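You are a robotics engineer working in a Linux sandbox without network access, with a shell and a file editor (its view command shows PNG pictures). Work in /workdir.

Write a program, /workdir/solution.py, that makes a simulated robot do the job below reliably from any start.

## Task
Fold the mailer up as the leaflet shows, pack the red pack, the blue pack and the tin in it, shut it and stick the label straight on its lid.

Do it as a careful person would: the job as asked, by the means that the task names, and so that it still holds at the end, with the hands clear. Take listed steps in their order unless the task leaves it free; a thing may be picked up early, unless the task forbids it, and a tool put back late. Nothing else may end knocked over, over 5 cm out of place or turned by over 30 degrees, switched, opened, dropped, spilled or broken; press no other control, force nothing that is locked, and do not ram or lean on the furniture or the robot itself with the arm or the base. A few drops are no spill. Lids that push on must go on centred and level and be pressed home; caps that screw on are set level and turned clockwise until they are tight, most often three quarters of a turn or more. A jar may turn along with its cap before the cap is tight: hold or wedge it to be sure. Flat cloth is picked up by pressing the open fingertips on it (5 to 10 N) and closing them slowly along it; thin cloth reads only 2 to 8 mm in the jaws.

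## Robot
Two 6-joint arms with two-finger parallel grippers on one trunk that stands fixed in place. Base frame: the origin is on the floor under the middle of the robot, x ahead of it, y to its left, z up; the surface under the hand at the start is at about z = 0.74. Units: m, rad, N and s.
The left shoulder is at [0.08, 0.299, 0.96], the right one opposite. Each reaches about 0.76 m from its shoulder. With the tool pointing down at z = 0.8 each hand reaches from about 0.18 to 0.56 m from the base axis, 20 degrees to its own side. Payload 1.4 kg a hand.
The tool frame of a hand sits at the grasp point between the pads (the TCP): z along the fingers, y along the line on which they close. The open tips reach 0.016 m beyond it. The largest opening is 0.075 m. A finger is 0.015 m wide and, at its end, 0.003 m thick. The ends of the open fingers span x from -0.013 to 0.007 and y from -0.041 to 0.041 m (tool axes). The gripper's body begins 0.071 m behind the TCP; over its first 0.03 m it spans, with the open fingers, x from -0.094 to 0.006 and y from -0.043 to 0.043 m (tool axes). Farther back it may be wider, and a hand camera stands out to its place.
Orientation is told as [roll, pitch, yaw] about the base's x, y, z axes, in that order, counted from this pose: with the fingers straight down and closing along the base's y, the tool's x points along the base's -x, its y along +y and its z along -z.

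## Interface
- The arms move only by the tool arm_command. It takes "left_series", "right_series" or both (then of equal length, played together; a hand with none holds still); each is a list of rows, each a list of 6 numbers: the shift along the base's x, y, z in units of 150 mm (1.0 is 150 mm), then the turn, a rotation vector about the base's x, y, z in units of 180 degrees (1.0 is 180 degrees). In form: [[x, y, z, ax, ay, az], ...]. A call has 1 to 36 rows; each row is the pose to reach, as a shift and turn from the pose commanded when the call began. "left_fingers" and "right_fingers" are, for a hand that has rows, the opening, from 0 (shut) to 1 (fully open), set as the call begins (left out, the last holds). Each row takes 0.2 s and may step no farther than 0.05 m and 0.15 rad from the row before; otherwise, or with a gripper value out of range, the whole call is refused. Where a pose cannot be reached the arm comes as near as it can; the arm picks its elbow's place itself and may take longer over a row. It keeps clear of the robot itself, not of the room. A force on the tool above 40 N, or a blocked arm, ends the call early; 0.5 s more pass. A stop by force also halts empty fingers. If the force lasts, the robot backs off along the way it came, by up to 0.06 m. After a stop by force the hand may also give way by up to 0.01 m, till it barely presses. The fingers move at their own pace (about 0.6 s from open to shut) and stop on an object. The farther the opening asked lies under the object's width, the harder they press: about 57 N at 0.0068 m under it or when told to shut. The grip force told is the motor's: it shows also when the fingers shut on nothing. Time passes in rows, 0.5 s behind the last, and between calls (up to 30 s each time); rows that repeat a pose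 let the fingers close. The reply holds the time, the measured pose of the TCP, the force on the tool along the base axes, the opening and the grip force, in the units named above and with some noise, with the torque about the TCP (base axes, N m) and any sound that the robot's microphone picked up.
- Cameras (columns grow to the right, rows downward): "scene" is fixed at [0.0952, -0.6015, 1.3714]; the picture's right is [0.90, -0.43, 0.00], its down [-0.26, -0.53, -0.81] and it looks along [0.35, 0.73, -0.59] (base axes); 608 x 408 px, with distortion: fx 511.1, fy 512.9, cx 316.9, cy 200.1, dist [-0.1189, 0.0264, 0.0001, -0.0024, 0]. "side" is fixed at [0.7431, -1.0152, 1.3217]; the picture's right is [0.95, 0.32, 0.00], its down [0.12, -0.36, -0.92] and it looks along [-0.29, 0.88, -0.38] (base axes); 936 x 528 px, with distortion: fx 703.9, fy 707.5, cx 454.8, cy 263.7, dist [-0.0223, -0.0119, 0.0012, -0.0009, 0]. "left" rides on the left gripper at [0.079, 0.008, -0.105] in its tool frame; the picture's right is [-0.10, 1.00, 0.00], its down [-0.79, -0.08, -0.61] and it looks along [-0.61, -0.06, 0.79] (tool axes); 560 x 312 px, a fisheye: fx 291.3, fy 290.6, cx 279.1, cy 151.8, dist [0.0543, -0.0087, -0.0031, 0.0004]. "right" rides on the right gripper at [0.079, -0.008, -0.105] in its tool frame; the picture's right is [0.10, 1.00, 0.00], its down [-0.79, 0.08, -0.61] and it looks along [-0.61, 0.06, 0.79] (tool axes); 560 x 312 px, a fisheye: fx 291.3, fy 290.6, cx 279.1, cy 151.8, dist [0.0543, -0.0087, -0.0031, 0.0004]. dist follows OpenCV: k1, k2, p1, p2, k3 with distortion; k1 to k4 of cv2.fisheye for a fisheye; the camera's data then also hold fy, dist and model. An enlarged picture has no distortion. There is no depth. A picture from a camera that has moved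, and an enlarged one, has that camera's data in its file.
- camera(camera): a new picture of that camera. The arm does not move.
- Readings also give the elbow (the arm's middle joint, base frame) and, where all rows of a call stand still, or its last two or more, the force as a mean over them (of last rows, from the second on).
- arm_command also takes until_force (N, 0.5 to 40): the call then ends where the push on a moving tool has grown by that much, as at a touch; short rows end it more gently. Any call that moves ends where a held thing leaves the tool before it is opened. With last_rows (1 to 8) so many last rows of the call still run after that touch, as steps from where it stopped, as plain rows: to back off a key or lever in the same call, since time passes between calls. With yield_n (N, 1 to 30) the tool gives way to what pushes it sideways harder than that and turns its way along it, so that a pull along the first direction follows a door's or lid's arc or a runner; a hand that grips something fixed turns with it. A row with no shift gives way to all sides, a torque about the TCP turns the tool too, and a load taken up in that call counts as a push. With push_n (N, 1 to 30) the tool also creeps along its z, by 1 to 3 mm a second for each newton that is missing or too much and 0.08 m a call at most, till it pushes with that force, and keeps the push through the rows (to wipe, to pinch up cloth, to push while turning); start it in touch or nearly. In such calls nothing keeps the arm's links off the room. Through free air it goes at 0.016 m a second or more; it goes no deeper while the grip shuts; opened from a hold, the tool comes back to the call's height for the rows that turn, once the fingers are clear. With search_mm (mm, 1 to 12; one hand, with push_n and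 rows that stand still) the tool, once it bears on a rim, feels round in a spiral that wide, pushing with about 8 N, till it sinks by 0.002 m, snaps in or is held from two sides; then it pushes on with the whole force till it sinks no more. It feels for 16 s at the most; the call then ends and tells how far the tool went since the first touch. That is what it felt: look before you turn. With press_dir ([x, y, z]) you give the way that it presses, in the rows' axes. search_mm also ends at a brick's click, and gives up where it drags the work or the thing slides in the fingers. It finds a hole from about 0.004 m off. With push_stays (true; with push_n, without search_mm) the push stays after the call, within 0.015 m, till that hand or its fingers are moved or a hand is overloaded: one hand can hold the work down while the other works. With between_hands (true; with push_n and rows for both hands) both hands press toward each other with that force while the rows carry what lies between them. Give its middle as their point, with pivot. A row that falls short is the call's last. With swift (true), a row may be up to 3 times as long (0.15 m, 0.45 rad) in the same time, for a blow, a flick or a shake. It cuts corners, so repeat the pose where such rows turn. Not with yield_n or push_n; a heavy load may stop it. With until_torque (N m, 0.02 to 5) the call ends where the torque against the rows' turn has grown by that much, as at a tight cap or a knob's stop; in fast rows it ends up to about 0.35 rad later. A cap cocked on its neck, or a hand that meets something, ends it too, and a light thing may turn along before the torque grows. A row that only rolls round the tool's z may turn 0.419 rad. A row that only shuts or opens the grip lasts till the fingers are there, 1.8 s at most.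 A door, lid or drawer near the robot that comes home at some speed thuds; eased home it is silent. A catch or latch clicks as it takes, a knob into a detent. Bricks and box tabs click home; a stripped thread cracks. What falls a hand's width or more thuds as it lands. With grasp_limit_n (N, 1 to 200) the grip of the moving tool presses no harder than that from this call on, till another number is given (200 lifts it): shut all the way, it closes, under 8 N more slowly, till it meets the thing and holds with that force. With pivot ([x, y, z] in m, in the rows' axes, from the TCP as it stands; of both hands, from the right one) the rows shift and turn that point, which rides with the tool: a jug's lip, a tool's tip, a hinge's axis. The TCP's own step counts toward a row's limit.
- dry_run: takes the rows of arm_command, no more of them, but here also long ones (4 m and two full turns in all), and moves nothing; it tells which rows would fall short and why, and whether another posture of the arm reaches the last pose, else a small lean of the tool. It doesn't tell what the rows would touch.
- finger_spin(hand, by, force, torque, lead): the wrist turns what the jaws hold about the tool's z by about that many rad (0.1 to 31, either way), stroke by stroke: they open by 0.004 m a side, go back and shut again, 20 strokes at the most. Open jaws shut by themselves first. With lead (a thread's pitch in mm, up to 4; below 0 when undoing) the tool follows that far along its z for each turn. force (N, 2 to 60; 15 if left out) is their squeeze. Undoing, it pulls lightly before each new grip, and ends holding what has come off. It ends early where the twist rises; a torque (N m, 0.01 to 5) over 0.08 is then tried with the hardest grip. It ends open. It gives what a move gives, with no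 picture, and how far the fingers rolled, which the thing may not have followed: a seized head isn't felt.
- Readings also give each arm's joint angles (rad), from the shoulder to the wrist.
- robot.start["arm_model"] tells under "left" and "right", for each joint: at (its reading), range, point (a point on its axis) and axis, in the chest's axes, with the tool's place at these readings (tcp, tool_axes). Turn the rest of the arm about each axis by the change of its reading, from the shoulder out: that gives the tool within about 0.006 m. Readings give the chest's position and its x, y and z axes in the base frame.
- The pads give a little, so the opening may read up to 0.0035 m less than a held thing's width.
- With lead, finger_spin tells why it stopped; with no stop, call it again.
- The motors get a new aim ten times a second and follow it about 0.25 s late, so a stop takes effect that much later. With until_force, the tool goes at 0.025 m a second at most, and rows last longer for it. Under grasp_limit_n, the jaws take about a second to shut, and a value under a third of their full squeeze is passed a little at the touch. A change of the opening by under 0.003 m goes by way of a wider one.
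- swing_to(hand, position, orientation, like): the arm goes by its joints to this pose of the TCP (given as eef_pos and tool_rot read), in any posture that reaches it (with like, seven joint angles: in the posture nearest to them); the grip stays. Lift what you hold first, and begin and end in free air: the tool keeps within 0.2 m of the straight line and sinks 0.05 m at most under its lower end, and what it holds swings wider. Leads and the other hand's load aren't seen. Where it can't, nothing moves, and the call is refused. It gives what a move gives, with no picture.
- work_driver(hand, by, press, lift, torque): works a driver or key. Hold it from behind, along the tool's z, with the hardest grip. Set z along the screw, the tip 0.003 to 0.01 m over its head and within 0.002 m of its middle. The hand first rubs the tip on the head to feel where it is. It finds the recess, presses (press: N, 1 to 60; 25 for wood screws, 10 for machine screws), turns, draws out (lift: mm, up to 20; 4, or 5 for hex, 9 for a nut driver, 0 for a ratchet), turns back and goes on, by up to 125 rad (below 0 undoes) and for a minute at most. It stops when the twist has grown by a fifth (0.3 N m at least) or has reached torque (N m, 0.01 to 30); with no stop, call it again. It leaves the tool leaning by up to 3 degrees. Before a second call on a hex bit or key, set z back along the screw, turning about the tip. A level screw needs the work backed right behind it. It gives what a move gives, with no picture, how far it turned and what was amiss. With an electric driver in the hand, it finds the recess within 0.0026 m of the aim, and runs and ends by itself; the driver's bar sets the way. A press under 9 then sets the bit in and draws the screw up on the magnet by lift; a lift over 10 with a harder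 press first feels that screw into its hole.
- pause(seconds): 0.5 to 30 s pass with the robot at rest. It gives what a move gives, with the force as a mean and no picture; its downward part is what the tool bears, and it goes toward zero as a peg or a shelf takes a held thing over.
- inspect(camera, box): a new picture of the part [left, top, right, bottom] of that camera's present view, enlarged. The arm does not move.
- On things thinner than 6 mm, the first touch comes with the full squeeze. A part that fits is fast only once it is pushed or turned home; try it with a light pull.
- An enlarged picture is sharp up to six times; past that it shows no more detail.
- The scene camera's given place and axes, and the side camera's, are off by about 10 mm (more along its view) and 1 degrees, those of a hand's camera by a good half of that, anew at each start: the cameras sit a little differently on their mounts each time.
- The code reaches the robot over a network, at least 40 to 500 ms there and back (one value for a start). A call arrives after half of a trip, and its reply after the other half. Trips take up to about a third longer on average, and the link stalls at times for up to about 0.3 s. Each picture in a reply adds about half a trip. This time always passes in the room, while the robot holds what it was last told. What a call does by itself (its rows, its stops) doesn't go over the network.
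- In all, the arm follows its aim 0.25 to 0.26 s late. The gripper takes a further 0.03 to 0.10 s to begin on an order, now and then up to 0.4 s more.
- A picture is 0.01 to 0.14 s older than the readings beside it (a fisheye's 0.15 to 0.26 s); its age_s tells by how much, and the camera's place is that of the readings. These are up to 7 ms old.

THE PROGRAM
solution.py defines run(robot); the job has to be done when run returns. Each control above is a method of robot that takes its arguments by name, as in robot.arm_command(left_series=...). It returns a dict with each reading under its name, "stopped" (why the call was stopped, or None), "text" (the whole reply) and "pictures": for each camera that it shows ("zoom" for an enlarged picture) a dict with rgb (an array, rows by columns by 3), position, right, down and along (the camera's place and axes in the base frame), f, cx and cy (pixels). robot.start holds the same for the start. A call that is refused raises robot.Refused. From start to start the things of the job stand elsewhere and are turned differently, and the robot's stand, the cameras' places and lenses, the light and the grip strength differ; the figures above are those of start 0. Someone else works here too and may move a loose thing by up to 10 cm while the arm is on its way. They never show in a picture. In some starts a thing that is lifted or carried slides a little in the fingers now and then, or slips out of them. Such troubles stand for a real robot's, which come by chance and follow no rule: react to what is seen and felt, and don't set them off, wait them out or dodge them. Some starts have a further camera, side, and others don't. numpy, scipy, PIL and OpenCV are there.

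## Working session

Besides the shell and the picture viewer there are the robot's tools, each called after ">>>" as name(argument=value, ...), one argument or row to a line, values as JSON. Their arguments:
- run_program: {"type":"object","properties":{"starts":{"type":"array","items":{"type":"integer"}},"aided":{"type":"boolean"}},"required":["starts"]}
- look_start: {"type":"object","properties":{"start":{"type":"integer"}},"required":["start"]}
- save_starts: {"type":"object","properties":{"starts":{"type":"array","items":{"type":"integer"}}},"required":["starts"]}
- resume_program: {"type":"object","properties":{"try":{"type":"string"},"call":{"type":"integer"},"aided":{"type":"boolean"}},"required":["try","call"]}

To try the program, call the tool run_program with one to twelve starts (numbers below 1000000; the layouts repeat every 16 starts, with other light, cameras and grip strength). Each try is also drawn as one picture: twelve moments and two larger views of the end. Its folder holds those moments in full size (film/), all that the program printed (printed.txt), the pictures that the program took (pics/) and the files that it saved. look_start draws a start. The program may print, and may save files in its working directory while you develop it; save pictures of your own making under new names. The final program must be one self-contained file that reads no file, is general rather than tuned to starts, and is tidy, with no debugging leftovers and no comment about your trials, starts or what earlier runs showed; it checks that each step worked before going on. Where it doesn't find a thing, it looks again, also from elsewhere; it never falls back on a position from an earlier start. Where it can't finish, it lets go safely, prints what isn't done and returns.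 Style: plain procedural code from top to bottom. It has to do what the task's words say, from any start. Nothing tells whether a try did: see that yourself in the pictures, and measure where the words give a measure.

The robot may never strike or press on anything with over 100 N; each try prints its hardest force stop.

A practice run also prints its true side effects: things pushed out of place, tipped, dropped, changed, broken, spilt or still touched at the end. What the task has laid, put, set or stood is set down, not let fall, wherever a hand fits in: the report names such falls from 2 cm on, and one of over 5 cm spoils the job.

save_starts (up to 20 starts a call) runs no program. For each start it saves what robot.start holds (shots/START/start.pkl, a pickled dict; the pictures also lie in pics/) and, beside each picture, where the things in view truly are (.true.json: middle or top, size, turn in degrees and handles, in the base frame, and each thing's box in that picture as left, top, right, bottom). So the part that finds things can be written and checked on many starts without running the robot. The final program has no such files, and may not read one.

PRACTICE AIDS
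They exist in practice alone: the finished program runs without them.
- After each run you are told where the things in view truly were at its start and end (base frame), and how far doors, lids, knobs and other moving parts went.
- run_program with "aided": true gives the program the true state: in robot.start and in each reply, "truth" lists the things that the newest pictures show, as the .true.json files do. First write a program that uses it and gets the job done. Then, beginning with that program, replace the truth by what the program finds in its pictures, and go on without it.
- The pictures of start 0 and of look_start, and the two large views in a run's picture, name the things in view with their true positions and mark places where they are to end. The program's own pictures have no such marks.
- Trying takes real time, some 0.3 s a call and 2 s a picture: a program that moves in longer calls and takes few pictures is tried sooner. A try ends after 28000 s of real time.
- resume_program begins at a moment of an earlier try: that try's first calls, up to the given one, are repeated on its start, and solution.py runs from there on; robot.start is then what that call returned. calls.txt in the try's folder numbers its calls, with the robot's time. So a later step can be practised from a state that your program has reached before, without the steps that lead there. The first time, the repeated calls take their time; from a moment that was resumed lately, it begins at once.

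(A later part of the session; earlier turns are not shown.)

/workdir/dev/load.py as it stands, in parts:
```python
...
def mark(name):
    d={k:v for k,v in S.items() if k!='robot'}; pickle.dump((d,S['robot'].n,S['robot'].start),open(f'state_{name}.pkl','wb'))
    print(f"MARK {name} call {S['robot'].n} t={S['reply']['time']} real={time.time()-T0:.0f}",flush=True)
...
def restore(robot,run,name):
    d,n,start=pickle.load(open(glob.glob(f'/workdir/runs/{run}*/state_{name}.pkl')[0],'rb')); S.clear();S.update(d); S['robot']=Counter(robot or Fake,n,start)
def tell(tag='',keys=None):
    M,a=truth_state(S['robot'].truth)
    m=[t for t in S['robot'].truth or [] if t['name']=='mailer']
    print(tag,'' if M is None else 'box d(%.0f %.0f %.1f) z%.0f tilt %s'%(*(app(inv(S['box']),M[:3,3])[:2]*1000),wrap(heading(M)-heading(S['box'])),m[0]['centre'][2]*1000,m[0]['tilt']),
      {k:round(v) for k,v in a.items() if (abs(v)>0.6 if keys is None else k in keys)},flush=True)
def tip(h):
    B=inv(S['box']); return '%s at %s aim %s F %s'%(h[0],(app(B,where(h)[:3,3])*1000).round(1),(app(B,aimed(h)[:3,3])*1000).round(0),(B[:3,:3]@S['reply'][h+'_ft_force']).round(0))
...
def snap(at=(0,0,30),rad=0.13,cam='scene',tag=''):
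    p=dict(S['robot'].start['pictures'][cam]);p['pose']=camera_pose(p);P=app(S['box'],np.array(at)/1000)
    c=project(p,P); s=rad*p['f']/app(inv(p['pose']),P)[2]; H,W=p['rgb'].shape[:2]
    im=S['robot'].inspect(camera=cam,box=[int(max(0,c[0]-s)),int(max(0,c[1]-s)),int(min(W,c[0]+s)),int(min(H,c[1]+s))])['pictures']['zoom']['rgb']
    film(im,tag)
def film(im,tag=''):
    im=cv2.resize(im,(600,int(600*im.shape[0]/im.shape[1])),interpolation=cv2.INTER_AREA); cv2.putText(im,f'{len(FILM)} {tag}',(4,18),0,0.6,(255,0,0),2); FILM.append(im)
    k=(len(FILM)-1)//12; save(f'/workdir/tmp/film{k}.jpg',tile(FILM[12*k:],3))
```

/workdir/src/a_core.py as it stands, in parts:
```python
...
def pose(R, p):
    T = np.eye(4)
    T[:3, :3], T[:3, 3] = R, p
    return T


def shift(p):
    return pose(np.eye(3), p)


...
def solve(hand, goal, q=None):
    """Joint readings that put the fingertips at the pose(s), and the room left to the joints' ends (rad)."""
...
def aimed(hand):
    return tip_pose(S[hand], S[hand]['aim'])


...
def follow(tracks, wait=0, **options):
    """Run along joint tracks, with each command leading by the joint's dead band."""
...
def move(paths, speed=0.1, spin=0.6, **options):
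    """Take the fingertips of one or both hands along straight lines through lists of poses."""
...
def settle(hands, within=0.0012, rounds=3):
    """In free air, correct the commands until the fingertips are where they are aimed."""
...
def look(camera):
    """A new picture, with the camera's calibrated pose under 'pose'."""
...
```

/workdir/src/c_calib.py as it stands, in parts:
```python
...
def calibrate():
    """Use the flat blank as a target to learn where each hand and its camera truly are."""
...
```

>>> run_program(
  starts=[10,12],
  aided=true,
)

```text
start 10: the program crashed; ended at 58 s after 34 calls; force stops 0; side effects: none; picture: runs/007_start10/film.png
truly, at the start (base frame, m): mailer middle [0.356, 0.07, 0.741], turned -82.0 degrees; red pack middle [0.371, 0.382, 0.751], turned -5.0 degrees; mailer inside top [0.36, 0.07, 0.743], turned -82.0 degrees; blue pack middle [0.496, 0.364, 0.751], turned 75.0 degrees; tin middle [0.607, 0.333, 0.75], turned 4.0 degrees; label middle [0.583, -0.236, 0.815], turned -94.0 degrees; mailer right front ear middle [0.288, -0.058, 0.741], turned to -0.0 degrees (shut 90.0, open 0.0); mailer left inner wall middle [0.331, 0.257, 0.741], turned to 0.0 degrees (shut 90.0, open 0.0); mailer left wall top middle [0.335, 0.226, 0.741], turned to 0.0 degrees (shut 90.0, open 0.0); mailer front wall middle [0.271, 0.059, 0.741], turned to 0.0 degrees (shut 90.0, open 0.0); mailer left outer wall middle [0.339, 0.194, 0.741], turned to -0.0 degrees (shut 90.0, open 0.0); mailer right outer wall middle [0.372, -0.054, 0.741], turned to -0.0 degrees (shut 90.0, open 0.0); mailer left front ear middle [0.257, 0.175, 0.741], turned to -0.0 degrees (shut 90.0, open 0.0); mailer right wall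 top middle [0.376, -0.086, 0.741], turned to 0.0 degrees (shut 90.0, open 0.0); mailer right inner wall middle [0.381, -0.118, 0.741], turned to 0.0 degrees (shut 90.0, open 0.0); mailer left back ear middle [0.424, 0.197, 0.741], turned to 0.0 degrees (shut 90.0, open 0.0)
truly, at the end (base frame, m): mailer middle [0.356, 0.07, 0.741], turned -82.0 degrees; red pack middle [0.371, 0.382, 0.751], turned -5.0 degrees; mailer inside top [0.36, 0.07, 0.743], turned -82.0 degrees; blue pack middle [0.496, 0.364, 0.751], turned 75.0 degrees; tin middle [0.607, 0.333, 0.75], turned 4.0 degrees; label middle [0.583, -0.236, 0.815], turned -94.0 degrees; mailer right front ear middle [0.288, -0.058, 0.741], turned to -0.0 degrees (shut 90.0, open 0.0); mailer front wall middle [0.271, 0.059, 0.741], turned to 0.0 degrees (shut 90.0, open 0.0); mailer right outer wall middle [0.372, -0.054, 0.741], turned to -0.0 degrees (shut 90.0, open 0.0); mailer right wall top middle [0.376, -0.086, 0.741], turned to 0.0 degrees (shut 90.0, open 0.0); mailer right inner wall middle [0.381, -0.118, 0.741], turned to 0.0 degrees (shut 90.0, open 0.0); mailer right back ear middle [0.455, -0.035, 0.741], turned to 0.0 degrees (shut 90.0, open 0.0); mailer back wall middle [0.441, 0.081, 0.741], turned to -0.0 degrees (shut 90.0, open 0.0); mailer left front ear middle [0.257, 0.175, 0.741], turned to -0.0 degrees (shut 90.0, open 0.0); mailer left inner wall middle [0.331, 0.257, 0.741], turned to 0.0 degrees (shut 90.0, open 0.0); mailer left outer wall middle [0.339, 0.194, 0.741], turned to -0.0 degrees (shut 90.0, open 0.0)
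truly, parts that move: mailer right front ear turns from 90 (shut) to 0 (open) degrees: -0 at the start, -0 to -0 on the way, -0 at the end; mailer left inner wall turns from 90 (shut) to 0 (open) degrees: 0 at the start, 0 to 0 on the way, 0 at the end; mailer left wall top turns from 90 (shut) to 0 (open) degrees: 0 at the start, 0 to 0 on the way, 0 at the end; mailer front wall turns from 90 (shut) to 0 (open) degrees: 0 at the start, 0 to 0 on the way, 0 at the end; mailer left outer wall turns from 90 (shut) to 0 (open) degrees: -0 at the start, -0 to -0 on the way, -0 at the end; mailer right outer wall turns from 90 (shut) to 0 (open) degrees: -0 at the start, -0 to -0 on the way, -0 at the end; mailer left front ear turns from 90 (shut) to 0 (open) degrees: -0 at the start, -0 to -0 on the way, -0 at the end; mailer right wall top turns from 90 (shut) to 0 (open) degrees: 0 at the start, 0 to 0 on the way, 0 at the end
left support 39
left support 165
left support 186
left support 170
left support 170
left support 169
left support 145
left support 199
right support 262
right support 225
   [call 34] {'right hand out of reach, approached as far as the arm can': "row 6 (row 6: the arm would meet the robot's body; short by 0.005 m and 0.017 rad)"}
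Traceback (most recent call last):
  File "solution.py", line 4, in run
    calibrate()
    ~~~~~~~~~^^
  File "/workdir/src/c_calib.py", line 116, in calibrate
    swing({hand: q})
    ~~~~~^^^^^^^^^^^
  File "/workdir/src/c_calib.py", line 14, in swing
    follow({h: np.linspace(S[h]['aim'], q, count)[1:] for h, q in goals.items()})
    ~~~~~~^^^^^^^^^^^^^^^^^^^^^^^^^^^^^^^^^^^^^^^^^^^^^^^^^^^^^^^^^^^^^^^^^^^^^^^
  File "/workdir/src/a_core.py", line 212, in follow
    send(commands, **options)
    ~~~~^^^^^^^^^^^^^^^^^^^^^
  File "/workdir/src/a_core.py", line 200, in send
    raise Trouble(f"the arm stopped ({reply['stopped'] or short[0]})")
<run_path>.Trouble: the arm stopped (right hand out of reach, approached as far as the arm can: row 6 (row 6: the arm would meet the robot's body; short by 0.005 m and 0.017 rad))

start 12: the program ran to its end; ended at 94 s after 52 calls; force stops 0; side effects: none; picture: runs/007_start12/film.png
truly, at the start (base frame, m): mailer middle [0.352, 0.043, 0.741], turned -74.0 degrees; red pack middle [0.355, 0.411, 0.751], turned -101.0 degrees; mailer inside top [0.356, 0.044, 0.743], turned -74.0 degrees; blue pack middle [0.44, 0.308, 0.751], turned 23.0 degrees; tin middle [0.558, 0.309, 0.75], turned 139.0 degrees; label middle [0.511, -0.24, 0.815], turned -55.0 degrees; mailer right front ear middle [0.304, -0.093, 0.741], turned to -0.0 degrees (shut 90.0, open 0.0); mailer front wall middle [0.27, 0.02, 0.741], turned to 0.0 degrees (shut 90.0, open 0.0); mailer right outer wall middle [0.387, -0.077, 0.741], turned to -0.0 degrees (shut 90.0, open 0.0); mailer right wall top middle [0.396, -0.108, 0.741], turned to 0.0 degrees (shut 90.0, open 0.0); mailer right inner wall middle [0.404, -0.139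, 0.741], turned to 0.0 degrees (shut 90.0, open 0.0); mailer left inner wall middle [0.3, 0.225, 0.741], turned to 0.0 degrees (shut 90.0, open 0.0); mailer left wall top middle [0.309, 0.194, 0.741], turned to 0.0 degrees (shut 90.0, open 0.0); mailer left front ear middle [0.239, 0.133, 0.741], turned to -0.0 degrees (shut 90.0, open 0.0); mailer left outer wall middle [0.318, 0.163, 0.741], turned to -0.0 degrees (shut 90.0, open 0.0); mailer right back ear middle [0.465, -0.046, 0.741], turned to 0.0 degrees (shut 90.0, open 0.0)
truly, at the end (base frame, m): mailer middle [0.352, 0.043, 0.741], turned -74.0 degrees; red pack middle [0.355, 0.411, 0.751], turned -101.0 degrees; mailer inside top [0.356, 0.044, 0.743], turned -74.0 degrees; blue pack middle [0.44, 0.308, 0.751], turned 23.0 degrees; tin middle [0.558, 0.309, 0.75], turned 139.0 degrees; label middle [0.511, -0.24, 0.815], turned -55.0 degrees; red cord tip middle [0.377, -0.414, 0.746], turned -90.0 degrees; red cord tip middle [0.377, -0.456, 0.746], turned -90.0 degrees; orange cord tip middle [0.377, -0.504, 0.746], turned -90.0 degrees; mailer left inner wall middle [0.3, 0.225, 0.741], turned to 0.0 degrees (shut 90.0, open 0.0); red drawcord middle [0.458, -0.435, 0.743]; orange cord tip middle [0.377, -0.546, 0.746], turned -90.0 degrees; mailer left wall top middle [0.309, 0.194, 0.741], turned to 0.0 degrees (shut 90.0, open 0.0); orange drawcord middle [0.458, -0.525, 0.743]; mailer left outer wall middle [0.318, 0.163, 0.741], turned to -0.0 degrees (shut 90.0, open 0.0); mailer left back ear middle [0.401, 0.179, 0.741], turned to 0.0 degrees (shut 90.0, open 0.0)
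truly, parts that move: mailer right front ear turns from 90 (shut) to 0 (open) degrees: -0 at the start, -0 to -0 on the way, -0 at the end; mailer front wall turns from 90 (shut) to 0 (open) degrees: 0 at the start, 0 to 0 on the way, 0 at the end; mailer right outer wall turns from 90 (shut) to 0 (open) degrees: -0 at the start, -0 to -0 on the way, -0 at the end; mailer right wall top turns from 90 (shut) to 0 (open) degrees: 0 at the start, 0 to 0 on the way, 0 at the end; mailer right inner wall turns from 90 (shut) to 0 (open) degrees: 0 at the start, 0 to 0 on the way, 0 at the end; mailer left inner wall turns from 90 (shut) to 0 (open) degrees: 0 at the start, 0 to 0 on the way, 0 at the end; mailer left wall top turns from 90 (shut) to 0 (open) degrees: 0 at the start, 0 to 0 on the way, 0 at the end; mailer left front ear turns from 90 (shut) to 0 (open) degrees: -0 at the start, -0 to -0 on the way, -0 at the end
left support 167
left support 150
left support 246
left support 193
left support 196
left support 224
left support 164
left support 214
right support 294
right support 206
right support 177
right support 145
right support 196
right support 236
right support 191
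right support 212
rms 0.6626729149896501 1.787154381606191
[-2.71 -0.49  4.06] [-0.19 -0.72 -0.61] [ 0.64 -0.03  0.73 -3.38  2.36  3.35] [0.04 0.08 0.58 0.85] [-4.69  0.62  6.33] [-0.72 -0.34 -0.29] [ 0.93  0.1  -0.27]
[ 2.69  0.5  -2.44] [ 0.12 -1.02 -0.23] [-0.24 -0.14 -0.16  0.76  0.97  2.57] [0.04 0.12 0.53 1.1 ] [-1.42 -2.12  4.26] [-0.58  0.17  0.17] [ 0.28 -0.26  0.26]
 box d(-2 3 0.6) z741 tilt 0 {}
MARK cal call 52 t=93.9 real=86
```

```bash
cd /workdir
cat > src/d_tools.py <<'E'
# ---------------------------------------------------------------- poses at the mailer

def at(u, v, w, yaw=0, pitch=0, roll=0):
    """A fingertip pose in the mailer's frame (mm, degrees).

    With all angles zero the fingers point down and close along v, with the camera toward -u.
    Pitch points them away from the camera's side, roll to their left."""
    return S['box'] @ pose(rz(yaw) @ ry(-pitch) @ rx(roll) @ DOWN, np.array([u, v, w]) / 1000)
E
cat > solution.py <<'E'
exec(open('/workdir/dev/load.py').read())
def run(robot):
    restore(robot,'007_start12','cal')
    S['left']['opening']=S['right']['opening']=0
    o=(10,10,30)
    move({'left':[at(-20,50,60,-60,15),at(-20,50,8,-60,15)],'right':[at(-80,-158,80,*o),at(-80,-158,8,*o)]},speed=0.2)
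    print(tip('left'),tip('right'));settle(HANDS);print(tip('left'),tip('right'))
    move({'left':[at(-20,50,-18,-60,15)],'right':[at(-80,-158,-4,*o)]},speed=0.04);print(tip('left'),tip('right'))
    look('right')
    for v in(-148,-140,-132):
        move({'right':[at(-80,v,-4,*o)]},speed=0.03);tell(tip('right'))
    film(look('right')['rgb'])
    for a in(10,20,35,50):
        r=40
        move({'right':[at(-80,-92.5-r*np.cos(np.radians(a)),-1+r*np.sin(np.radians(a)),*o)]},speed=0.03);tell(tip('right'))
        if a in(20,50): snap((-80,-120,20),0.07)
    for a in(90,50,30,120,70,50,150,100,60):
        r=36;o=(10,10,30 if a<100 else 0)
        move({'right':[at(-80,-92.5-r*np.cos(np.radians(a)),-1+r*np.sin(np.radians(a)),*o)]},speed=0.05);tell(tip('right'))
    S['reply']=S['robot'].pause(seconds=5);tell()
    snap((-80,-120,20),0.07)
E
```

```text
(no output)
```

>>> resume_program(
  try="007_start12",
  call=52,
  aided=true,
)

```text
start 12: the program crashed; ended at 121 s after 20 calls; force stops 0; side effects: mailer is still touched; picture: runs/008_start12/film.png
truly, at the start (base frame, m): mailer middle [0.352, 0.043, 0.741], turned -74.0 degrees; red pack middle [0.355, 0.411, 0.751], turned -101.0 degrees; mailer inside top [0.356, 0.044, 0.743], turned -74.0 degrees; blue pack middle [0.44, 0.308, 0.751], turned 23.0 degrees; tin middle [0.558, 0.309, 0.75], turned 139.0 degrees; label middle [0.511, -0.24, 0.815], turned -55.0 degrees; mailer right front ear middle [0.304, -0.093, 0.741], turned to -0.0 degrees (shut 90.0, open 0.0); mailer front wall middle [0.27, 0.02, 0.741], turned to 0.0 degrees (shut 90.0, open 0.0); mailer right outer wall middle [0.387, -0.077, 0.741], turned to -0.0 degrees (shut 90.0, open 0.0); mailer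 right wall top middle [0.396, -0.108, 0.741], turned to 0.0 degrees (shut 90.0, open 0.0); mailer right inner wall middle [0.404, -0.139, 0.741], turned to 0.0 degrees (shut 90.0, open 0.0); mailer left inner wall middle [0.3, 0.225, 0.741], turned to 0.0 degrees (shut 90.0, open 0.0); mailer left wall top middle [0.309, 0.194, 0.741], turned to 0.0 degrees (shut 90.0, open 0.0); mailer left front ear middle [0.239, 0.133, 0.741], turned to -0.0 degrees (shut 90.0, open 0.0); mailer left outer wall middle [0.318, 0.163, 0.741], turned to -0.0 degrees (shut 90.0, open 0.0); mailer right back ear middle [0.465, -0.046, 0.741], turned to 0.0 degrees (shut 90.0, open 0.0)
truly, at the end (base frame, m): mailer middle [0.352, 0.043, 0.741], turned -74.0 degrees; red pack middle [0.355, 0.411, 0.751], turned -101.0 degrees; mailer inside top [0.356, 0.044, 0.743], turned -74.0 degrees; blue pack middle [0.44, 0.308, 0.751], turned 23.0 degrees; tin middle [0.558, 0.309, 0.75], turned 139.0 degrees; label middle [0.511, -0.24, 0.815], turned -55.0 degrees; mailer right front ear middle [0.304, -0.093, 0.742], turned to 0.0 degrees (shut 90.0, open 0.0); mailer left outer wall middle [0.318, 0.163, 0.741], turned to 0.0 degrees (shut 90.0, open 0.0); mailer front wall middle [0.27, 0.02, 0.741], turned to 0.0 degrees (shut 90.0, open 0.0); mailer left front ear middle [0.239, 0.133, 0.742], turned to 0.0 degrees (shut 90.0, open 0.0); mailer right outer wall middle [0.387, -0.077, 0.742], turned to 0.0 degrees (shut 90.0, open 0.0); mailer left wall top middle [0.309, 0.194, 0.742], turned to -0.0 degrees (shut 90.0, open 0.0); mailer right wall top middle [0.396, -0.108, 0.742], turned to -0.0 degrees (shut 90.0, open 0.0); mailer back wall middle [0.435, 0.067, 0.742], turned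 to 0.0 degrees (shut 90.0, open 0.0); mailer left back ear middle [0.401, 0.179, 0.741], turned to 0.0 degrees (shut 90.0, open 0.0); mailer right inner wall middle [0.405, -0.139, 0.742], turned to -0.0 degrees (shut 90.0, open 0.0)
truly, parts that move: mailer right front ear turns from 90 (shut) to 0 (open) degrees: -0 at the start, -0.1 to -0 on the way, 0 at the end; mailer front wall turns from 90 (shut) to 0 (open) degrees: 0 at the start, 0 to 0 on the way, 0 at the end; mailer right outer wall turns from 90 (shut) to 0 (open) degrees: -0 at the start, -0 to -0 on the way, 0 at the end; mailer right wall top turns from 90 (shut) to 0 (open) degrees: 0 at the start, 0 to 0 on the way, -0 at the end; mailer right inner wall turns from 90 (shut) to 0 (open) degrees: 0 at the start, 0 to 0 on the way, -0 at the end; mailer left inner wall turns from 90 (shut) to 0 (open) degrees: 0 at the start, 0 to 0 on the way, 0 at the end; mailer left wall top turns from 90 (shut) to 0 (open) degrees: 0 at the start, 0 to 0 on the way, -0 at the end; mailer left front ear turns from 90 (shut) to 0 (open) degrees: -0 at the start, -0 to -0 on the way, 0 at the end
 [ -79.2 -156.2    5.5] aim [ -80. -158.    8.] F [-0.  0. -0.]
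l at [-19.8  49.4  10.3] aim [-20.  50.   8.] F [ 1. -1. -1.] r at [ -80.  -157.8    9.1] aim [ -80. -158.    8.] F [-1. -0. -1.]
l at [-20.   50.    2.7] aim [-20.  50. -18.] F [-5.  5. 21.] r at [ -78.5 -157.9    1. ] aim [ -80. -158.   -4.] F [-1. -1.  5.]
r at [ -79.  -155.2    1.1] aim [ -80. -148.   -4.] F [ 1. -6.  8.] box d(-2 3 0.7) z741 tilt 0 {}
r at [ -79.  -154.8    1. ] aim [ -80. -140.   -4.] F [-0. -9. 10.] box d(-2 3 0.7) z741 tilt 0 {}
r at [ -76.7 -144.2    1.2] aim [ -80. -132.   -4.] F [ 1. -5.  6.] box d(-2 3 0.7) z741 tilt 0 {}
r at [ -76.7 -144.1    2.4] aim [ -80. -132.    6.] F [ 1. -3. -1.] box d(-2 3 0.7) z741 tilt 0 {}
r at [ -79.4 -134.    10.4] aim [ -80. -130.   13.] F [-0.  0. -2.] box d(-2 3 0.7) z741 tilt 0 {}
r at [ -78.3 -129.7   20.3] aim [ -80. -125.   22.] F [-1. -1. -1.] box d(-2 3 0.7) z741 tilt 0 {}
r at [ -78.8 -121.1   27.5] aim [ -80. -118.   30.] F [-0. -0. -2.] box d(-2 3 0.7) z741 tilt 0 {}
r at [-78.3 -93.3  34.9] aim [-80. -93.  35.] F [-0. -1. -1.] box d(-2 3 0.7) z741 tilt 0 {}
r at [ -81.9 -117.2   26.3] aim [ -80. -116.   27.] F [-1.  1.  0.] box d(-2 3 0.7) z741 tilt 0 {}
r at [ -81.5 -124.6   15.3] aim [ -80. -124.   17.] F [-0.  1.  2.] box d(-2 3 0.7) z741 tilt 0 {}
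   [call 72] {'right hand out of reach, approached as far as the arm can': 'row 6 (row 6: the arm would meet the other arm; short by 0.004 m and 0.035 rad)'}
Traceback (most recent call last):
  File "solution.py", line 19, in run
    move({'right':[at(-80,-92.5-r*np.cos(np.radians(a)),-1+r*np.sin(np.radians(a)),*o)]},speed=0.05);tell(tip('right'))
    ~~~~^^^^^^^^^^^^^^^^^^^^^^^^^^^^^^^^^^^^^^^^^^^^^^^^^^^^^^^^^^^^^^^^^^^^^^^^^^^^^^^^^^^^^^^^^^^^
  File "/workdir/src/a_core.py", line 232, in move
    follow(tracks, **options)
    ~~~~~~^^^^^^^^^^^^^^^^^^^
  File "/workdir/src/a_core.py", line 212, in follow
    send(commands, **options)
    ~~~~^^^^^^^^^^^^^^^^^^^^^
  File "/workdir/src/a_core.py", line 200, in send
    raise Trouble(f"the arm stopped ({reply['stopped'] or short[0]})")
<run_path>.Trouble: the arm stopped (right hand out of reach, approached as far as the arm can: row 6 (row 6: the arm would meet the other arm; short by 0.004 m and 0.035 rad))
```

```bash
cd /workdir; cat > last <<'E'
#!/bin/bash
d=$(ls -d /workdir/runs/*/ | tail -1); echo $d; cut -c1-${2:-220} $d/printed.txt | head -${1:-60}
E
chmod +x last; ./last 12
```

```text
/workdir/runs/008_start12/
l at [-23.1  50.4  10.6] aim [-20.  50.   8.] F [-0.  1.  2.] r at [ -79.2 -156.2    5.5] aim [ -80. -158.    8.] F [-0.  0. -0.]
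l at [-19.8  49.4  10.3] aim [-20.  50.   8.] F [ 1. -1. -1.] r at [ -80.  -157.8    9.1] aim [ -80. -158.    8.] F [-1. -0. -1.]
l at [-20.   50.    2.7] aim [-20.  50. -18.] F [-5.  5. 21.] r at [ -78.5 -157.9    1. ] aim [ -80. -158.   -4.] F [-1. -1.  5.]
r at [ -79.  -155.2    1.1] aim [ -80. -148.   -4.] F [ 1. -6.  8.] box d(-2 3 0.7) z741 tilt 0 {}
r at [ -79.  -154.8    1. ] aim [ -80. -140.   -4.] F [-0. -9. 10.] box d(-2 3 0.7) z741 tilt 0 {}
r at [ -76.7 -144.2    1.2] aim [ -80. -132.   -4.] F [ 1. -5.  6.] box d(-2 3 0.7) z741 tilt 0 {}
r at [ -76.7 -144.1    2.4] aim [ -80. -132.    6.] F [ 1. -3. -1.] box d(-2 3 0.7) z741 tilt 0 {}
r at [ -79.4 -134.    10.4] aim [ -80. -130.   13.] F [-0.  0. -2.] box d(-2 3 0.7) z741 tilt 0 {}
r at [ -78.3 -129.7   20.3] aim [ -80. -125.   22.] F [-1. -1. -1.] box d(-2 3 0.7) z741 tilt 0 {}
r at [ -78.8 -121.1   27.5] aim [ -80. -118.   30.] F [-0. -0. -2.] box d(-2 3 0.7) z741 tilt 0 {}
r at [-78.3 -93.3  34.9] aim [-80. -93.  35.] F [-0. -1. -1.] box d(-2 3 0.7) z741 tilt 0 {}
r at [ -81.9 -117.2   26.3] aim [ -80. -116.   27.] F [-1.  1.  0.] box d(-2 3 0.7) z741 tilt 0 {}
```

View /workdir/tmp/film0.jpg

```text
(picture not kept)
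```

```bash
cd /workdir && cat > solution.py <<'E'
exec(open('/workdir/dev/load.py').read())
def run(robot):
    restore(robot,'007_start12','cal')
    S['left']['opening']=S['right']['opening']=0
    move({'left':[at(-20,70,60,-70,25),at(-20,70,-12,-70,25)],'right':[at(-80,-158,80)]},speed=0.2)
    for name,op,o,off in(('A',0,(0,0,5),(0,2.3,0)),('B',0,(-90,0,0),(5.5,0,0)),('C0',0.075,(0,0,8),(0,-37.5,0)),('C',0.075,(0,0,25),(0,-37.5,0)),('C2',0.075,(0,0,50),(0,-37.5,0))):
        if name=='B': continue
        S['right']['opening']=op
        P=lambda v,w: at(-80,v,w,*o)@shift(-np.array(off)/1000)
        move({'right':[P(-160,30),P(-148,6)]});settle(['right'])
        move({'right':[P(-148,-1.5)]},speed=0.03);look('right');tell(name+' '+tip('right'))
        move({'right':[P(-134,-1)]},speed=0.03);tell(tip('right'))
        for a in(8,16,30):
            r=41
            move({'right':[P(-92.5-r*np.cos(np.radians(a)),-1+r*np.sin(np.radians(a)))]},speed=0.03);tell(tip('right'))
        film(look('right')['rgb'],name)
        move({'right':[P(-160,20)]});tell('rel')
        move({'right':[P(-160,60),P(-130,60),P(-130,-3),P(-130,30)]});tell('flat')
E
```

```text
(no output)
```

>>> resume_program(
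  try="007_start12",
  call=52,
  aided=true,
)

```text
start 12: the program crashed; ended at 97 s after 1 calls; force stops 1, the hardest at 40 N; side effects: none; picture: runs/009_start12/film.png
truly, at the start (base frame, m): mailer middle [0.352, 0.043, 0.741], turned -74.0 degrees; red pack middle [0.355, 0.411, 0.751], turned -101.0 degrees; mailer inside top [0.356, 0.044, 0.743], turned -74.0 degrees; blue pack middle [0.44, 0.308, 0.751], turned 23.0 degrees; tin middle [0.558, 0.309, 0.75], turned 139.0 degrees; label middle [0.511, -0.24, 0.815], turned -55.0 degrees; mailer right front ear middle [0.304, -0.093, 0.741], turned to -0.0 degrees (shut 90.0, open 0.0); mailer front wall middle [0.27, 0.02, 0.741], turned to 0.0 degrees (shut 90.0, open 0.0); mailer right outer wall middle [0.387, -0.077, 0.741], turned to -0.0 degrees (shut 90.0, open 0.0); mailer right wall top middle [0.396, -0.108, 0.741], turned to 0.0 degrees (shut 90.0, open 0.0); mailer right inner wall middle [0.404, -0.139, 0.741], turned to 0.0 degrees (shut 90.0, open 0.0); mailer left inner wall middle [0.3, 0.225, 0.741], turned to 0.0 degrees (shut 90.0, open 0.0); mailer left wall top middle [0.309, 0.194, 0.741], turned to 0.0 degrees (shut 90.0, open 0.0); mailer left front ear middle [0.239, 0.133, 0.741], turned to -0.0 degrees (shut 90.0, open 0.0); mailer left outer wall middle [0.318, 0.163, 0.741], turned to -0.0 degrees (shut 90.0, open 0.0); mailer right back ear middle [0.465, -0.046, 0.741], turned to 0.0 degrees (shut 90.0, open 0.0)
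truly, at the end (base frame, m): mailer middle [0.353, 0.043, 0.742], turned -74.0 degrees; red pack middle [0.355, 0.411, 0.751], turned -101.0 degrees; mailer inside top [0.357, 0.044, 0.743], turned -74.0 degrees; blue pack middle [0.44, 0.308, 0.751], turned 23.0 degrees; tin middle [0.558, 0.309, 0.75], turned 139.0 degrees; label middle [0.511, -0.24, 0.815], turned -55.0 degrees; mailer left outer wall middle [0.318, 0.163, 0.742], turned to 0.1 degrees (shut 90.0, open 0.0); mailer left front ear middle [0.24, 0.132, 0.742], turned to 0.1 degrees (shut 90.0, open 0.0); mailer left wall top middle [0.309, 0.194, 0.742], turned to -0.0 degrees (shut 90.0, open 0.0); mailer right front ear middle [0.305, -0.094, 0.742], turned to -0.0 degrees (shut 90.0, open 0.0); mailer front wall middle [0.271, 0.019, 0.742], turned to 0.1 degrees (shut 90.0, open 0.0); mailer left inner wall middle [0.301, 0.224, 0.742], turned to -0.0 degrees (shut 90.0, open 0.0); mailer left back ear middle [0.401, 0.179, 0.742], turned to 0.0 degrees (shut 90.0, open 0.0); mailer right wall top middle [0.397, -0.109, 0.742], turned to -0.0 degrees (shut 90.0, open 0.0); mailer right outer wall middle [0.388, -0.078, 0.742], turned to 0.0 degrees (shut 90.0, open 0.0); mailer right inner wall middle [0.405, -0.139, 0.742], turned to -0.0 degrees (shut 90.0, open 0.0)
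truly, parts that move: mailer right front ear turns from 90 (shut) to 0 (open) degrees: -0 at the start, -0 to -0 on the way, -0 at the end; mailer front wall turns from 90 (shut) to 0 (open) degrees: 0 at the start, 0 to 0.1 on the way, 0.1 at the end; mailer right outer wall turns from 90 (shut) to 0 (open) degrees: -0 at the start, -0 to -0 on the way, 0 at the end; mailer right wall top turns from 90 (shut) to 0 (open) degrees: 0 at the start, 0 to 0 on the way, -0 at the end; mailer right inner wall turns from 90 (shut) to 0 (open) degrees: 0 at the start, 0 to 0 on the way, -0 at the end; mailer left inner wall turns from 90 (shut) to 0 (open) degrees: 0 at the start, 0 to 0 on the way, -0 at the end; mailer left wall top turns from 90 (shut) to 0 (open) degrees: 0 at the start, 0 to 0 on the way, -0 at the end; mailer left front ear turns from 90 (shut) to 0 (open) degrees: -0 at the start, -0 to 0.1 on the way, 0.1 at the end
   [call 53] {'stopped': 'stopped in row 11 (left hand): the force on the tool passed its limit at 40 N (the readings are from after the stop); the commanded pose is now the measured one', 'stops so far': '1, the hardest at 40 N', 'stopped in row 11 (left hand)': 'the force on the tool passed its limit at 40 N (the readings are from after the stop); the commanded pose is now the measured one'}
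Traceback (most recent call last):
  File "solution.py", line 5, in run
    move({'left':[at(-20,70,60,-70,25),at(-20,70,-12,-70,25)],'right':[at(-80,-158,80)]},speed=0.2)
    ~~~~^^^^^^^^^^^^^^^^^^^^^^^^^^^^^^^^^^^^^^^^^^^^^^^^^^^^^^^^^^^^^^^^^^^^^^^^^^^^^^^^^^^^^^^^^^^
  File "/workdir/src/a_core.py", line 232, in move
    follow(tracks, **options)
    ~~~~~~^^^^^^^^^^^^^^^^^^^
  File "/workdir/src/a_core.py", line 212, in follow
    send(commands, **options)
    ~~~~^^^^^^^^^^^^^^^^^^^^^
  File "/workdir/src/a_core.py", line 200, in send
    raise Trouble(f"the arm stopped ({reply['stopped'] or short[0]})")
<run_path>.Trouble: the arm stopped (stopped in row 11 (left hand): the force on the tool passed its limit at 40 N (the readings are from after the stop); the commanded pose is now the measured one)
```

```bash
cd /workdir; ./last 16
```

```text
/workdir/runs/009_start12/
   [call 53] {'stopped': 'stopped in row 11 (left hand): the force on the tool passed its limit at 40 N (the readings are from after the stop); the commanded pose is now the measured one', 'stops so far': '1, the hardest
Traceback (most recent call last):
  File "solution.py", line 5, in run
    move({'left':[at(-20,70,60,-70,25),at(-20,70,-12,-70,25)],'right':[at(-80,-158,80)]},speed=0.2)
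    ~~~~^^^^^^^^^^^^^^^^^^^^^^^^^^^^^^^^^^^^^^^^^^^^^^^^^^^^^^^^^^^^^^^^^^^^^^^^^^^^^^^^^^^^^^^^^^^
  File "/workdir/src/a_core.py", line 232, in move
    follow(tracks, **options)
    ~~~~~~^^^^^^^^^^^^^^^^^^^
  File "/workdir/src/a_core.py", line 212, in follow
    send(commands, **options)
    ~~~~^^^^^^^^^^^^^^^^^^^^^
  File "/workdir/src/a_core.py", line 200, in send
```

View /workdir/tmp/film0.jpg

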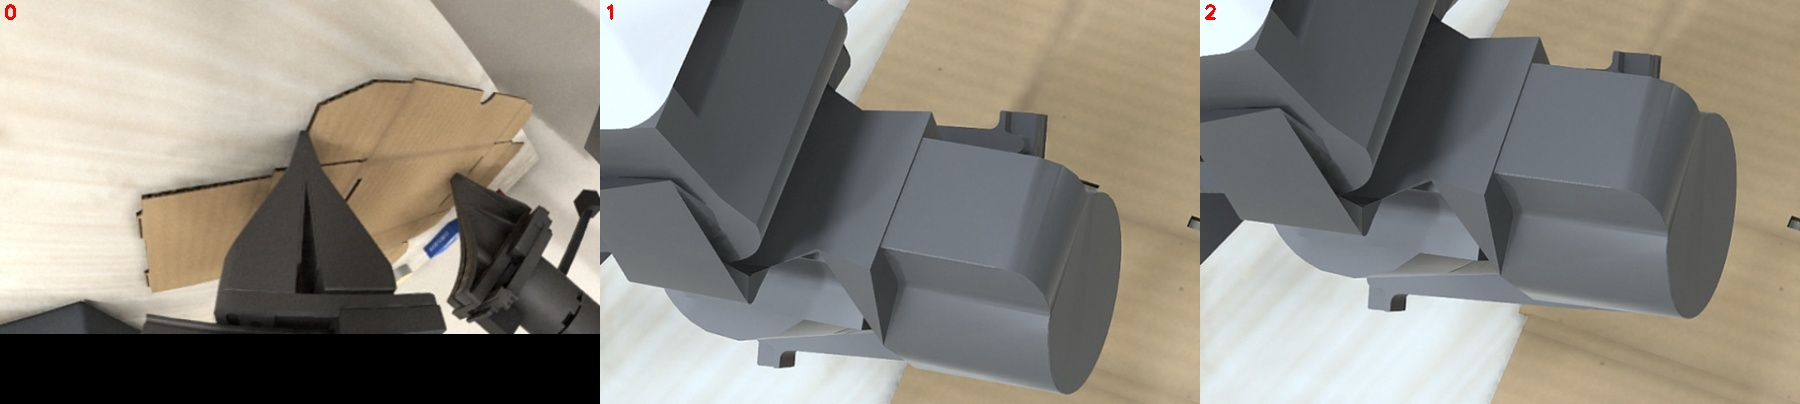

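```bash
cd /workdir && sed -i "s/at(-20,70,-12,-70,25)\],'right':\[at(-80,-158,80)\]},speed=0.2)/at(-20,70,12,-70,25)],'right':[at(-80,-158,80)]},speed=0.2);move({'left':[at(-20,70,-9,-70,25)]},speed=0.03)/; s/P(-130,-3),P(-130,30)\]})/P(-130,0),P(-130,30)]},speed=0.05)/" solution.py
```

```text
(no output)
```

>>> resume_program(
  try="007_start12",
  call=52,
  aided=true,
)

```text
start 12: the program ran to its end; ended at 170 s after 50 calls; force stops 0; side effects: mailer is still touched; picture: runs/010_start12/film.png
truly, at the start (base frame, m): mailer middle [0.352, 0.043, 0.741], turned -74.0 degrees; red pack middle [0.355, 0.411, 0.751], turned -101.0 degrees; mailer inside top [0.356, 0.044, 0.743], turned -74.0 degrees; blue pack middle [0.44, 0.308, 0.751], turned 23.0 degrees; tin middle [0.558, 0.309, 0.75], turned 139.0 degrees; label middle [0.511, -0.24, 0.815], turned -55.0 degrees; mailer right front ear middle [0.304, -0.093, 0.741], turned to -0.0 degrees (shut 90.0, open 0.0); mailer front wall middle [0.27, 0.02, 0.741], turned to 0.0 degrees (shut 90.0, open 0.0); mailer right outer wall middle [0.387, -0.077, 0.741], turned to -0.0 degrees (shut 90.0, open 0.0); mailer right wall top middle [0.396, -0.108, 0.741], turned to 0.0 degrees (shut 90.0, open 0.0); mailer right inner wall middle [0.404, -0.139, 0.741], turned to 0.0 degrees (shut 90.0, open 0.0); mailer left inner wall middle [0.3, 0.225, 0.741], turned to 0.0 degrees (shut 90.0, open 0.0); mailer left wall top middle [0.309, 0.194, 0.741], turned to 0.0 degrees (shut 90.0, open 0.0); mailer left front ear middle [0.239, 0.133, 0.741], turned to -0.0 degrees (shut 90.0, open 0.0); mailer left outer wall middle [0.318, 0.163, 0.741], turned to -0.0 degrees (shut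 90.0, open 0.0); mailer right back ear middle [0.465, -0.046, 0.741], turned to 0.0 degrees (shut 90.0, open 0.0)
truly, at the end (base frame, m): mailer middle [0.354, 0.041, 0.741], turned -74.0 degrees; red pack middle [0.355, 0.411, 0.751], turned -101.0 degrees; mailer inside top [0.358, 0.042, 0.743], turned -74.0 degrees; blue pack middle [0.44, 0.308, 0.751], turned 23.0 degrees; tin middle [0.558, 0.309, 0.75], turned 139.0 degrees; label middle [0.511, -0.24, 0.815], turned -55.0 degrees; mailer left outer wall middle [0.32, 0.161, 0.742], turned to 0.1 degrees (shut 90.0, open 0.0); mailer right front ear middle [0.306, -0.095, 0.742], turned to -0.0 degrees (shut 90.0, open 0.0); mailer left front ear middle [0.241, 0.13, 0.742], turned to 0.0 degrees (shut 90.0, open 0.0); mailer left wall top middle [0.311, 0.192, 0.742], turned to -0.0 degrees (shut 90.0, open 0.0); mailer front wall middle [0.272, 0.017, 0.741], turned to 0.0 degrees (shut 90.0, open 0.0); mailer right outer wall middle [0.389, -0.079, 0.742], turned to -0.0 degrees (shut 90.0, open 0.0); mailer right wall top middle [0.398, -0.11, 0.742], turned to -0.0 degrees (shut 90.0, open 0.0); mailer left inner wall middle [0.302, 0.223, 0.742], turned to -0.0 degrees (shut 90.0, open 0.0); mailer left back ear middle [0.403, 0.177, 0.742], turned to 0.0 degrees (shut 90.0, open 0.0); mailer right inner wall middle [0.407, -0.141, 0.742], turned to -0.0 degrees (shut 90.0, open 0.0)
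truly, parts that move: mailer right front ear turns from 90 (shut) to 0 (open) degrees: -0 at the start, -0 to 11.3 on the way, -0 at the end; mailer front wall turns from 90 (shut) to 0 (open) degrees: 0 at the start, 0 to 0 on the way, 0 at the end; mailer right outer wall turns from 90 (shut) to 0 (open) degrees: -0 at the start, -0 to -0 on the way, -0 at the end; mailer right wall top turns from 90 (shut) to 0 (open) degrees: 0 at the start, 0 to 0 on the way, -0 at the end; mailer right inner wall turns from 90 (shut) to 0 (open) degrees: 0 at the start, 0 to 0 on the way, -0 at the end; mailer left inner wall turns from 90 (shut) to 0 (open) degrees: 0 at the start, 0 to 0 on the way, -0 at the end; mailer left wall top turns from 90 (shut) to 0 (open) degrees: 0 at the start, 0 to 0 on the way, -0 at the end; mailer left front ear turns from 90 (shut) to 0 (open) degrees: -0 at the start, -0 to -0 on the way, 0 at the end
A r at [ -78.8 -150.3   -0.5] aim [ -80. -150.   -2.] F [-0. -0.  3.] box d(-2 3 0.7) z741 tilt 0 {}
r at [ -79.6 -145.3   -0.4] aim [ -80. -136.   -1.] F [-1. -3.  2.] box d(-2 3 0.7) z741 tilt 0 {}
r at [ -79.4 -145.2    2.5] aim [ -80. -135.    4.] F [ 1. -3. -2.] box d(-2 3 0.7) z741 tilt 0 {'front ear R': 2}
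r at [ -79.6 -144.5    8.3] aim [ -80. -134.   10.] F [-0. -3. -0.] box d(-2 3 0.7) z741 tilt 0 {'front ear R': 9}
r at [ -81.2 -132.1   17.5] aim [ -80. -130.   19.] F [ 0. -1. -0.] box d(-2 3 0.7) z741 tilt 0 {}
rel box d(-1 3 0.7) z741 tilt 0 {}
flat box d(-1 3 0.7) z741 tilt 0 {}
C0 r at [ -80.6 -111.6    4.4] aim [ -80. -111.    4.] F [ 0. -1.  5.] box d(-1 2 0.6) z741 tilt 0 {}
r at [ -81.  -106.4    3.5] aim [-80. -97.   4.] F [ 1. -3.  1.] box d(-1 2 0.7) z741 tilt 0 {}
r at [ -80.6 -106.4    7.3] aim [-80. -96.  10.] F [-0. -4. -2.] box d(-1 2 0.7) z741 tilt 0 {'front ear R': 3}
r at [ -82.6 -102.8   14.2] aim [-80. -95.  15.] F [-1.  0.  0.] box d(-1 2 0.7) z741 tilt 0 {}
r at [-79.5 -93.8  23.7] aim [-80. -91.  25.] F [ 0. -0. -2.] box d(-1 2 1.0) z741 tilt 0 {}
rel box d(-1 2 0.7) z741 tilt 0 {}
flat box d(-1 2 0.7) z741 tilt 0 {}
C r at [ -81.2 -113.2   16.1] aim [ -80. -114.   14.] F [-0. -1.  5.] box d(0 2 0.7) z741 tilt 0 {}
r at [ -80. -110.   15.] aim [ -80. -100.   15.] F [-3. -3.  3.] box d(0 2 0.7) z741 tilt 0 {}
r at [ -80.2 -109.8   15.4] aim [-80. -99.  21.] F [-1. -4.  0.] box d(0 2 0.7) z741 tilt 0 {}
r at [ -81.5 -104.8   22. ] aim [-80. -98.  26.] F [-1.  0. -2.] box d(0 2 0.7) z741 tilt 0 {'front ear R': 1}
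r at [-80.2 -97.9  33.5] aim [-80. -94.  35.] F [-1. -1. -1.] box d(0 2 0.7) z741 tilt 0 {'front ear R': 1}
rel box d(0 2 0.7) z741 tilt 0 {'front ear R': 1}
flat box d(0 2 1.0) z741 tilt 0 {}
C2 r at [ -75.4 -124.8   29.8] aim [ -80. -124.   27.] F [-2. -1.  4.] box d(-0 1 1.0) z741 tilt 0 {}
r at [ -74.4 -120.1   30.1] aim [ -80. -110.   28.] F [ 1. -7.  4.] box d(-0 1 1.0) z741 tilt 0 {}
r at [ -75.7 -119.8   30. ] aim [ -80. -109.   33.] F [ 2. -5.  1.] box d(-0 1 0.7) z741 tilt 0 {}
r at [ -76.1 -119.4   32.6] aim [ -80. -108.   39.] F [ 2. -5.  0.] box d(-0 1 0.7) z741 tilt 0 {'front ear R': 3}
r at [ -76.4 -117.7   39.9] aim [ -80. -104.   48.] F [ 2. -7. -0.] box d(-0 1 0.7) z741 tilt 0 {'front ear R': 11}
rel box d(-0 1 0.7) z741 tilt 0 {}
flat box d(-0 1 0.7) z741 tilt 0 {}
```

```bash
cd /workdir; ./last 16
```

```text
/workdir/runs/010_start12/
A r at [ -78.8 -150.3   -0.5] aim [ -80. -150.   -2.] F [-0. -0.  3.] box d(-2 3 0.7) z741 tilt 0 {}
r at [ -79.6 -145.3   -0.4] aim [ -80. -136.   -1.] F [-1. -3.  2.] box d(-2 3 0.7) z741 tilt 0 {}
r at [ -79.4 -145.2    2.5] aim [ -80. -135.    4.] F [ 1. -3. -2.] box d(-2 3 0.7) z741 tilt 0 {'front ear R': 2}
r at [ -79.6 -144.5    8.3] aim [ -80. -134.   10.] F [-0. -3. -0.] box d(-2 3 0.7) z741 tilt 0 {'front ear R': 9}
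r at [ -81.2 -132.1   17.5] aim [ -80. -130.   19.] F [ 0. -1. -0.] box d(-2 3 0.7) z741 tilt 0 {}
rel box d(-1 3 0.7) z741 tilt 0 {}
flat box d(-1 3 0.7) z741 tilt 0 {}
C0 r at [ -80.6 -111.6    4.4] aim [ -80. -111.    4.] F [ 0. -1.  5.] box d(-1 2 0.6) z741 tilt 0 {}
r at [ -81.  -106.4    3.5] aim [-80. -97.   4.] F [ 1. -3.  1.] box d(-1 2 0.7) z741 tilt 0 {}
r at [ -80.6 -106.4    7.3] aim [-80. -96.  10.] F [-0. -4. -2.] box d(-1 2 0.7) z741 tilt 0 {'front ear R': 3}
r at [ -82.6 -102.8   14.2] aim [-80. -95.  15.] F [-1.  0.  0.] box d(-1 2 0.7) z741 tilt 0 {}
r at [-79.5 -93.8  23.7] aim [-80. -91.  25.] F [ 0. -0. -2.] box d(-1 2 1.0) z741 tilt 0 {}
rel box d(-1 2 0.7) z741 tilt 0 {}
flat box d(-1 2 0.7) z741 tilt 0 {}
C r at [ -81.2 -113.2   16.1] aim [ -80. -114.   14.] F [-0. -1.  5.] box d(0 2 0.7) z741 tilt 0 {}
r at [ -80. -110.   15.] aim [ -80. -100.   15.] F [-3. -3.  3.] box d(0 2 0.7) z741 tilt 0 {}
```

```bash
cd /workdir && cat > solution.py <<'E'
exec(open('/workdir/dev/load.py').read())
def run(robot):
    restore(robot,'007_start12','cal')
    S['left']['opening']=S['right']['opening']=0
    move({'left':[at(-20,70,60,-70,25),at(-20,70,12,-70,25)],'right':[at(0,-200,80)]},speed=0.2);move({'left':[at(-20,70,-12,-70,25)]},speed=0.03)
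    K=['outer R','top R','inner R']
    for name,op,o,off,push in(('A10',0,(0,0,10),(0,2.3,0),10),('A10h',0,(0,0,10),(0,2.3,0),22),('A25',0,(0,0,25),(0,2.3,0),15),('B',0,(-85,0,0),(5.5,0,0),15),('S',0,(90,3,0),(-5.5,0,0),15),('C',0.075,(0,0,25),(0,-37.5,0),20)):
        S['right']['opening']=op
        P=lambda v,w: at(0,v,w,*o)@shift(-np.array(off)/1000)
        if solve('right',P(-220,0))[1]<0.05: print(name,'unreach');continue
        try:
            move({'right':[P(-200,100),P(-220,30),P(-219,6)]},speed=0.2,spin=0.7);settle(['right'])
            move({'right':[P(-219,-1.5)]},speed=0.03);look('right');look('left')
            move({'right':[P(-215+push,-1)]},speed=0.03);tell(name+' '+tip('right'),K)
            r=119.4-push
            for aa in((2,4),(6,8),(12,16),(20,25)):
                move({'right':[P(-95.8-r*np.cos(np.radians(a)),-1+r*np.sin(np.radians(a))) for a in aa]},speed=0.06);tell(tip('right'),K)
            film(look('right')['rgb'],name)
            move({'right':[P(-225,50)]});tell('rel',K)
            move({'right':[P(-225,80),P(-180,80),P(-190,12)]});move({'right':[P(-190,1),P(-190,30)]},speed=0.05);move({'right':[P(-190,100)]});tell('flat',K)
        except Trouble as e: print(e)
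    move({'left':[at(-20,70,60,-70,25),at(-130,60,60,-70,10,20),at(-130,60,-20,-70,10,20)],'right':[at(0,-70,60,70,25),at(0,-70,10,70,25)]})
    move({'right':[at(0,-70,-12,70,25)]},speed=0.03)
    look('right')
    def Q(a,roll,r=38): return at(-56.5-r*np.cos(np.radians(a)),60,r*np.sin(np.radians(a)),-80,10,roll)
    move({'left':[at(-108,60,-20,-80,10,30),at(-105,60,0,-80,10,30)]},speed=0.04);tell(tip('left'))
    for a,roll in((20,30),(0,30),(45,30),(0,30),(70,20),(10,30),(90,10),(20,30),(110,-5),(30,20),(130,-20),(40,20)):
        a0=np.degrees(np.arctan2(*(app(inv(S['box']),aimed('left')[:3,3])[[2,0]]*[1,-1]-[0,.0565])))
        r0=S.get('r0',30);S['r0']=roll
        move({'left':[Q(a0+(a-a0)*t,r0+(roll-r0)*t) for t in(.25,.5,.75,1)]},speed=0.08);tell(tip('left'))
    S['reply']=S['robot'].pause(seconds=8);tell()
    film(look('right')['rgb'])
E
```

```text
(no output)
```

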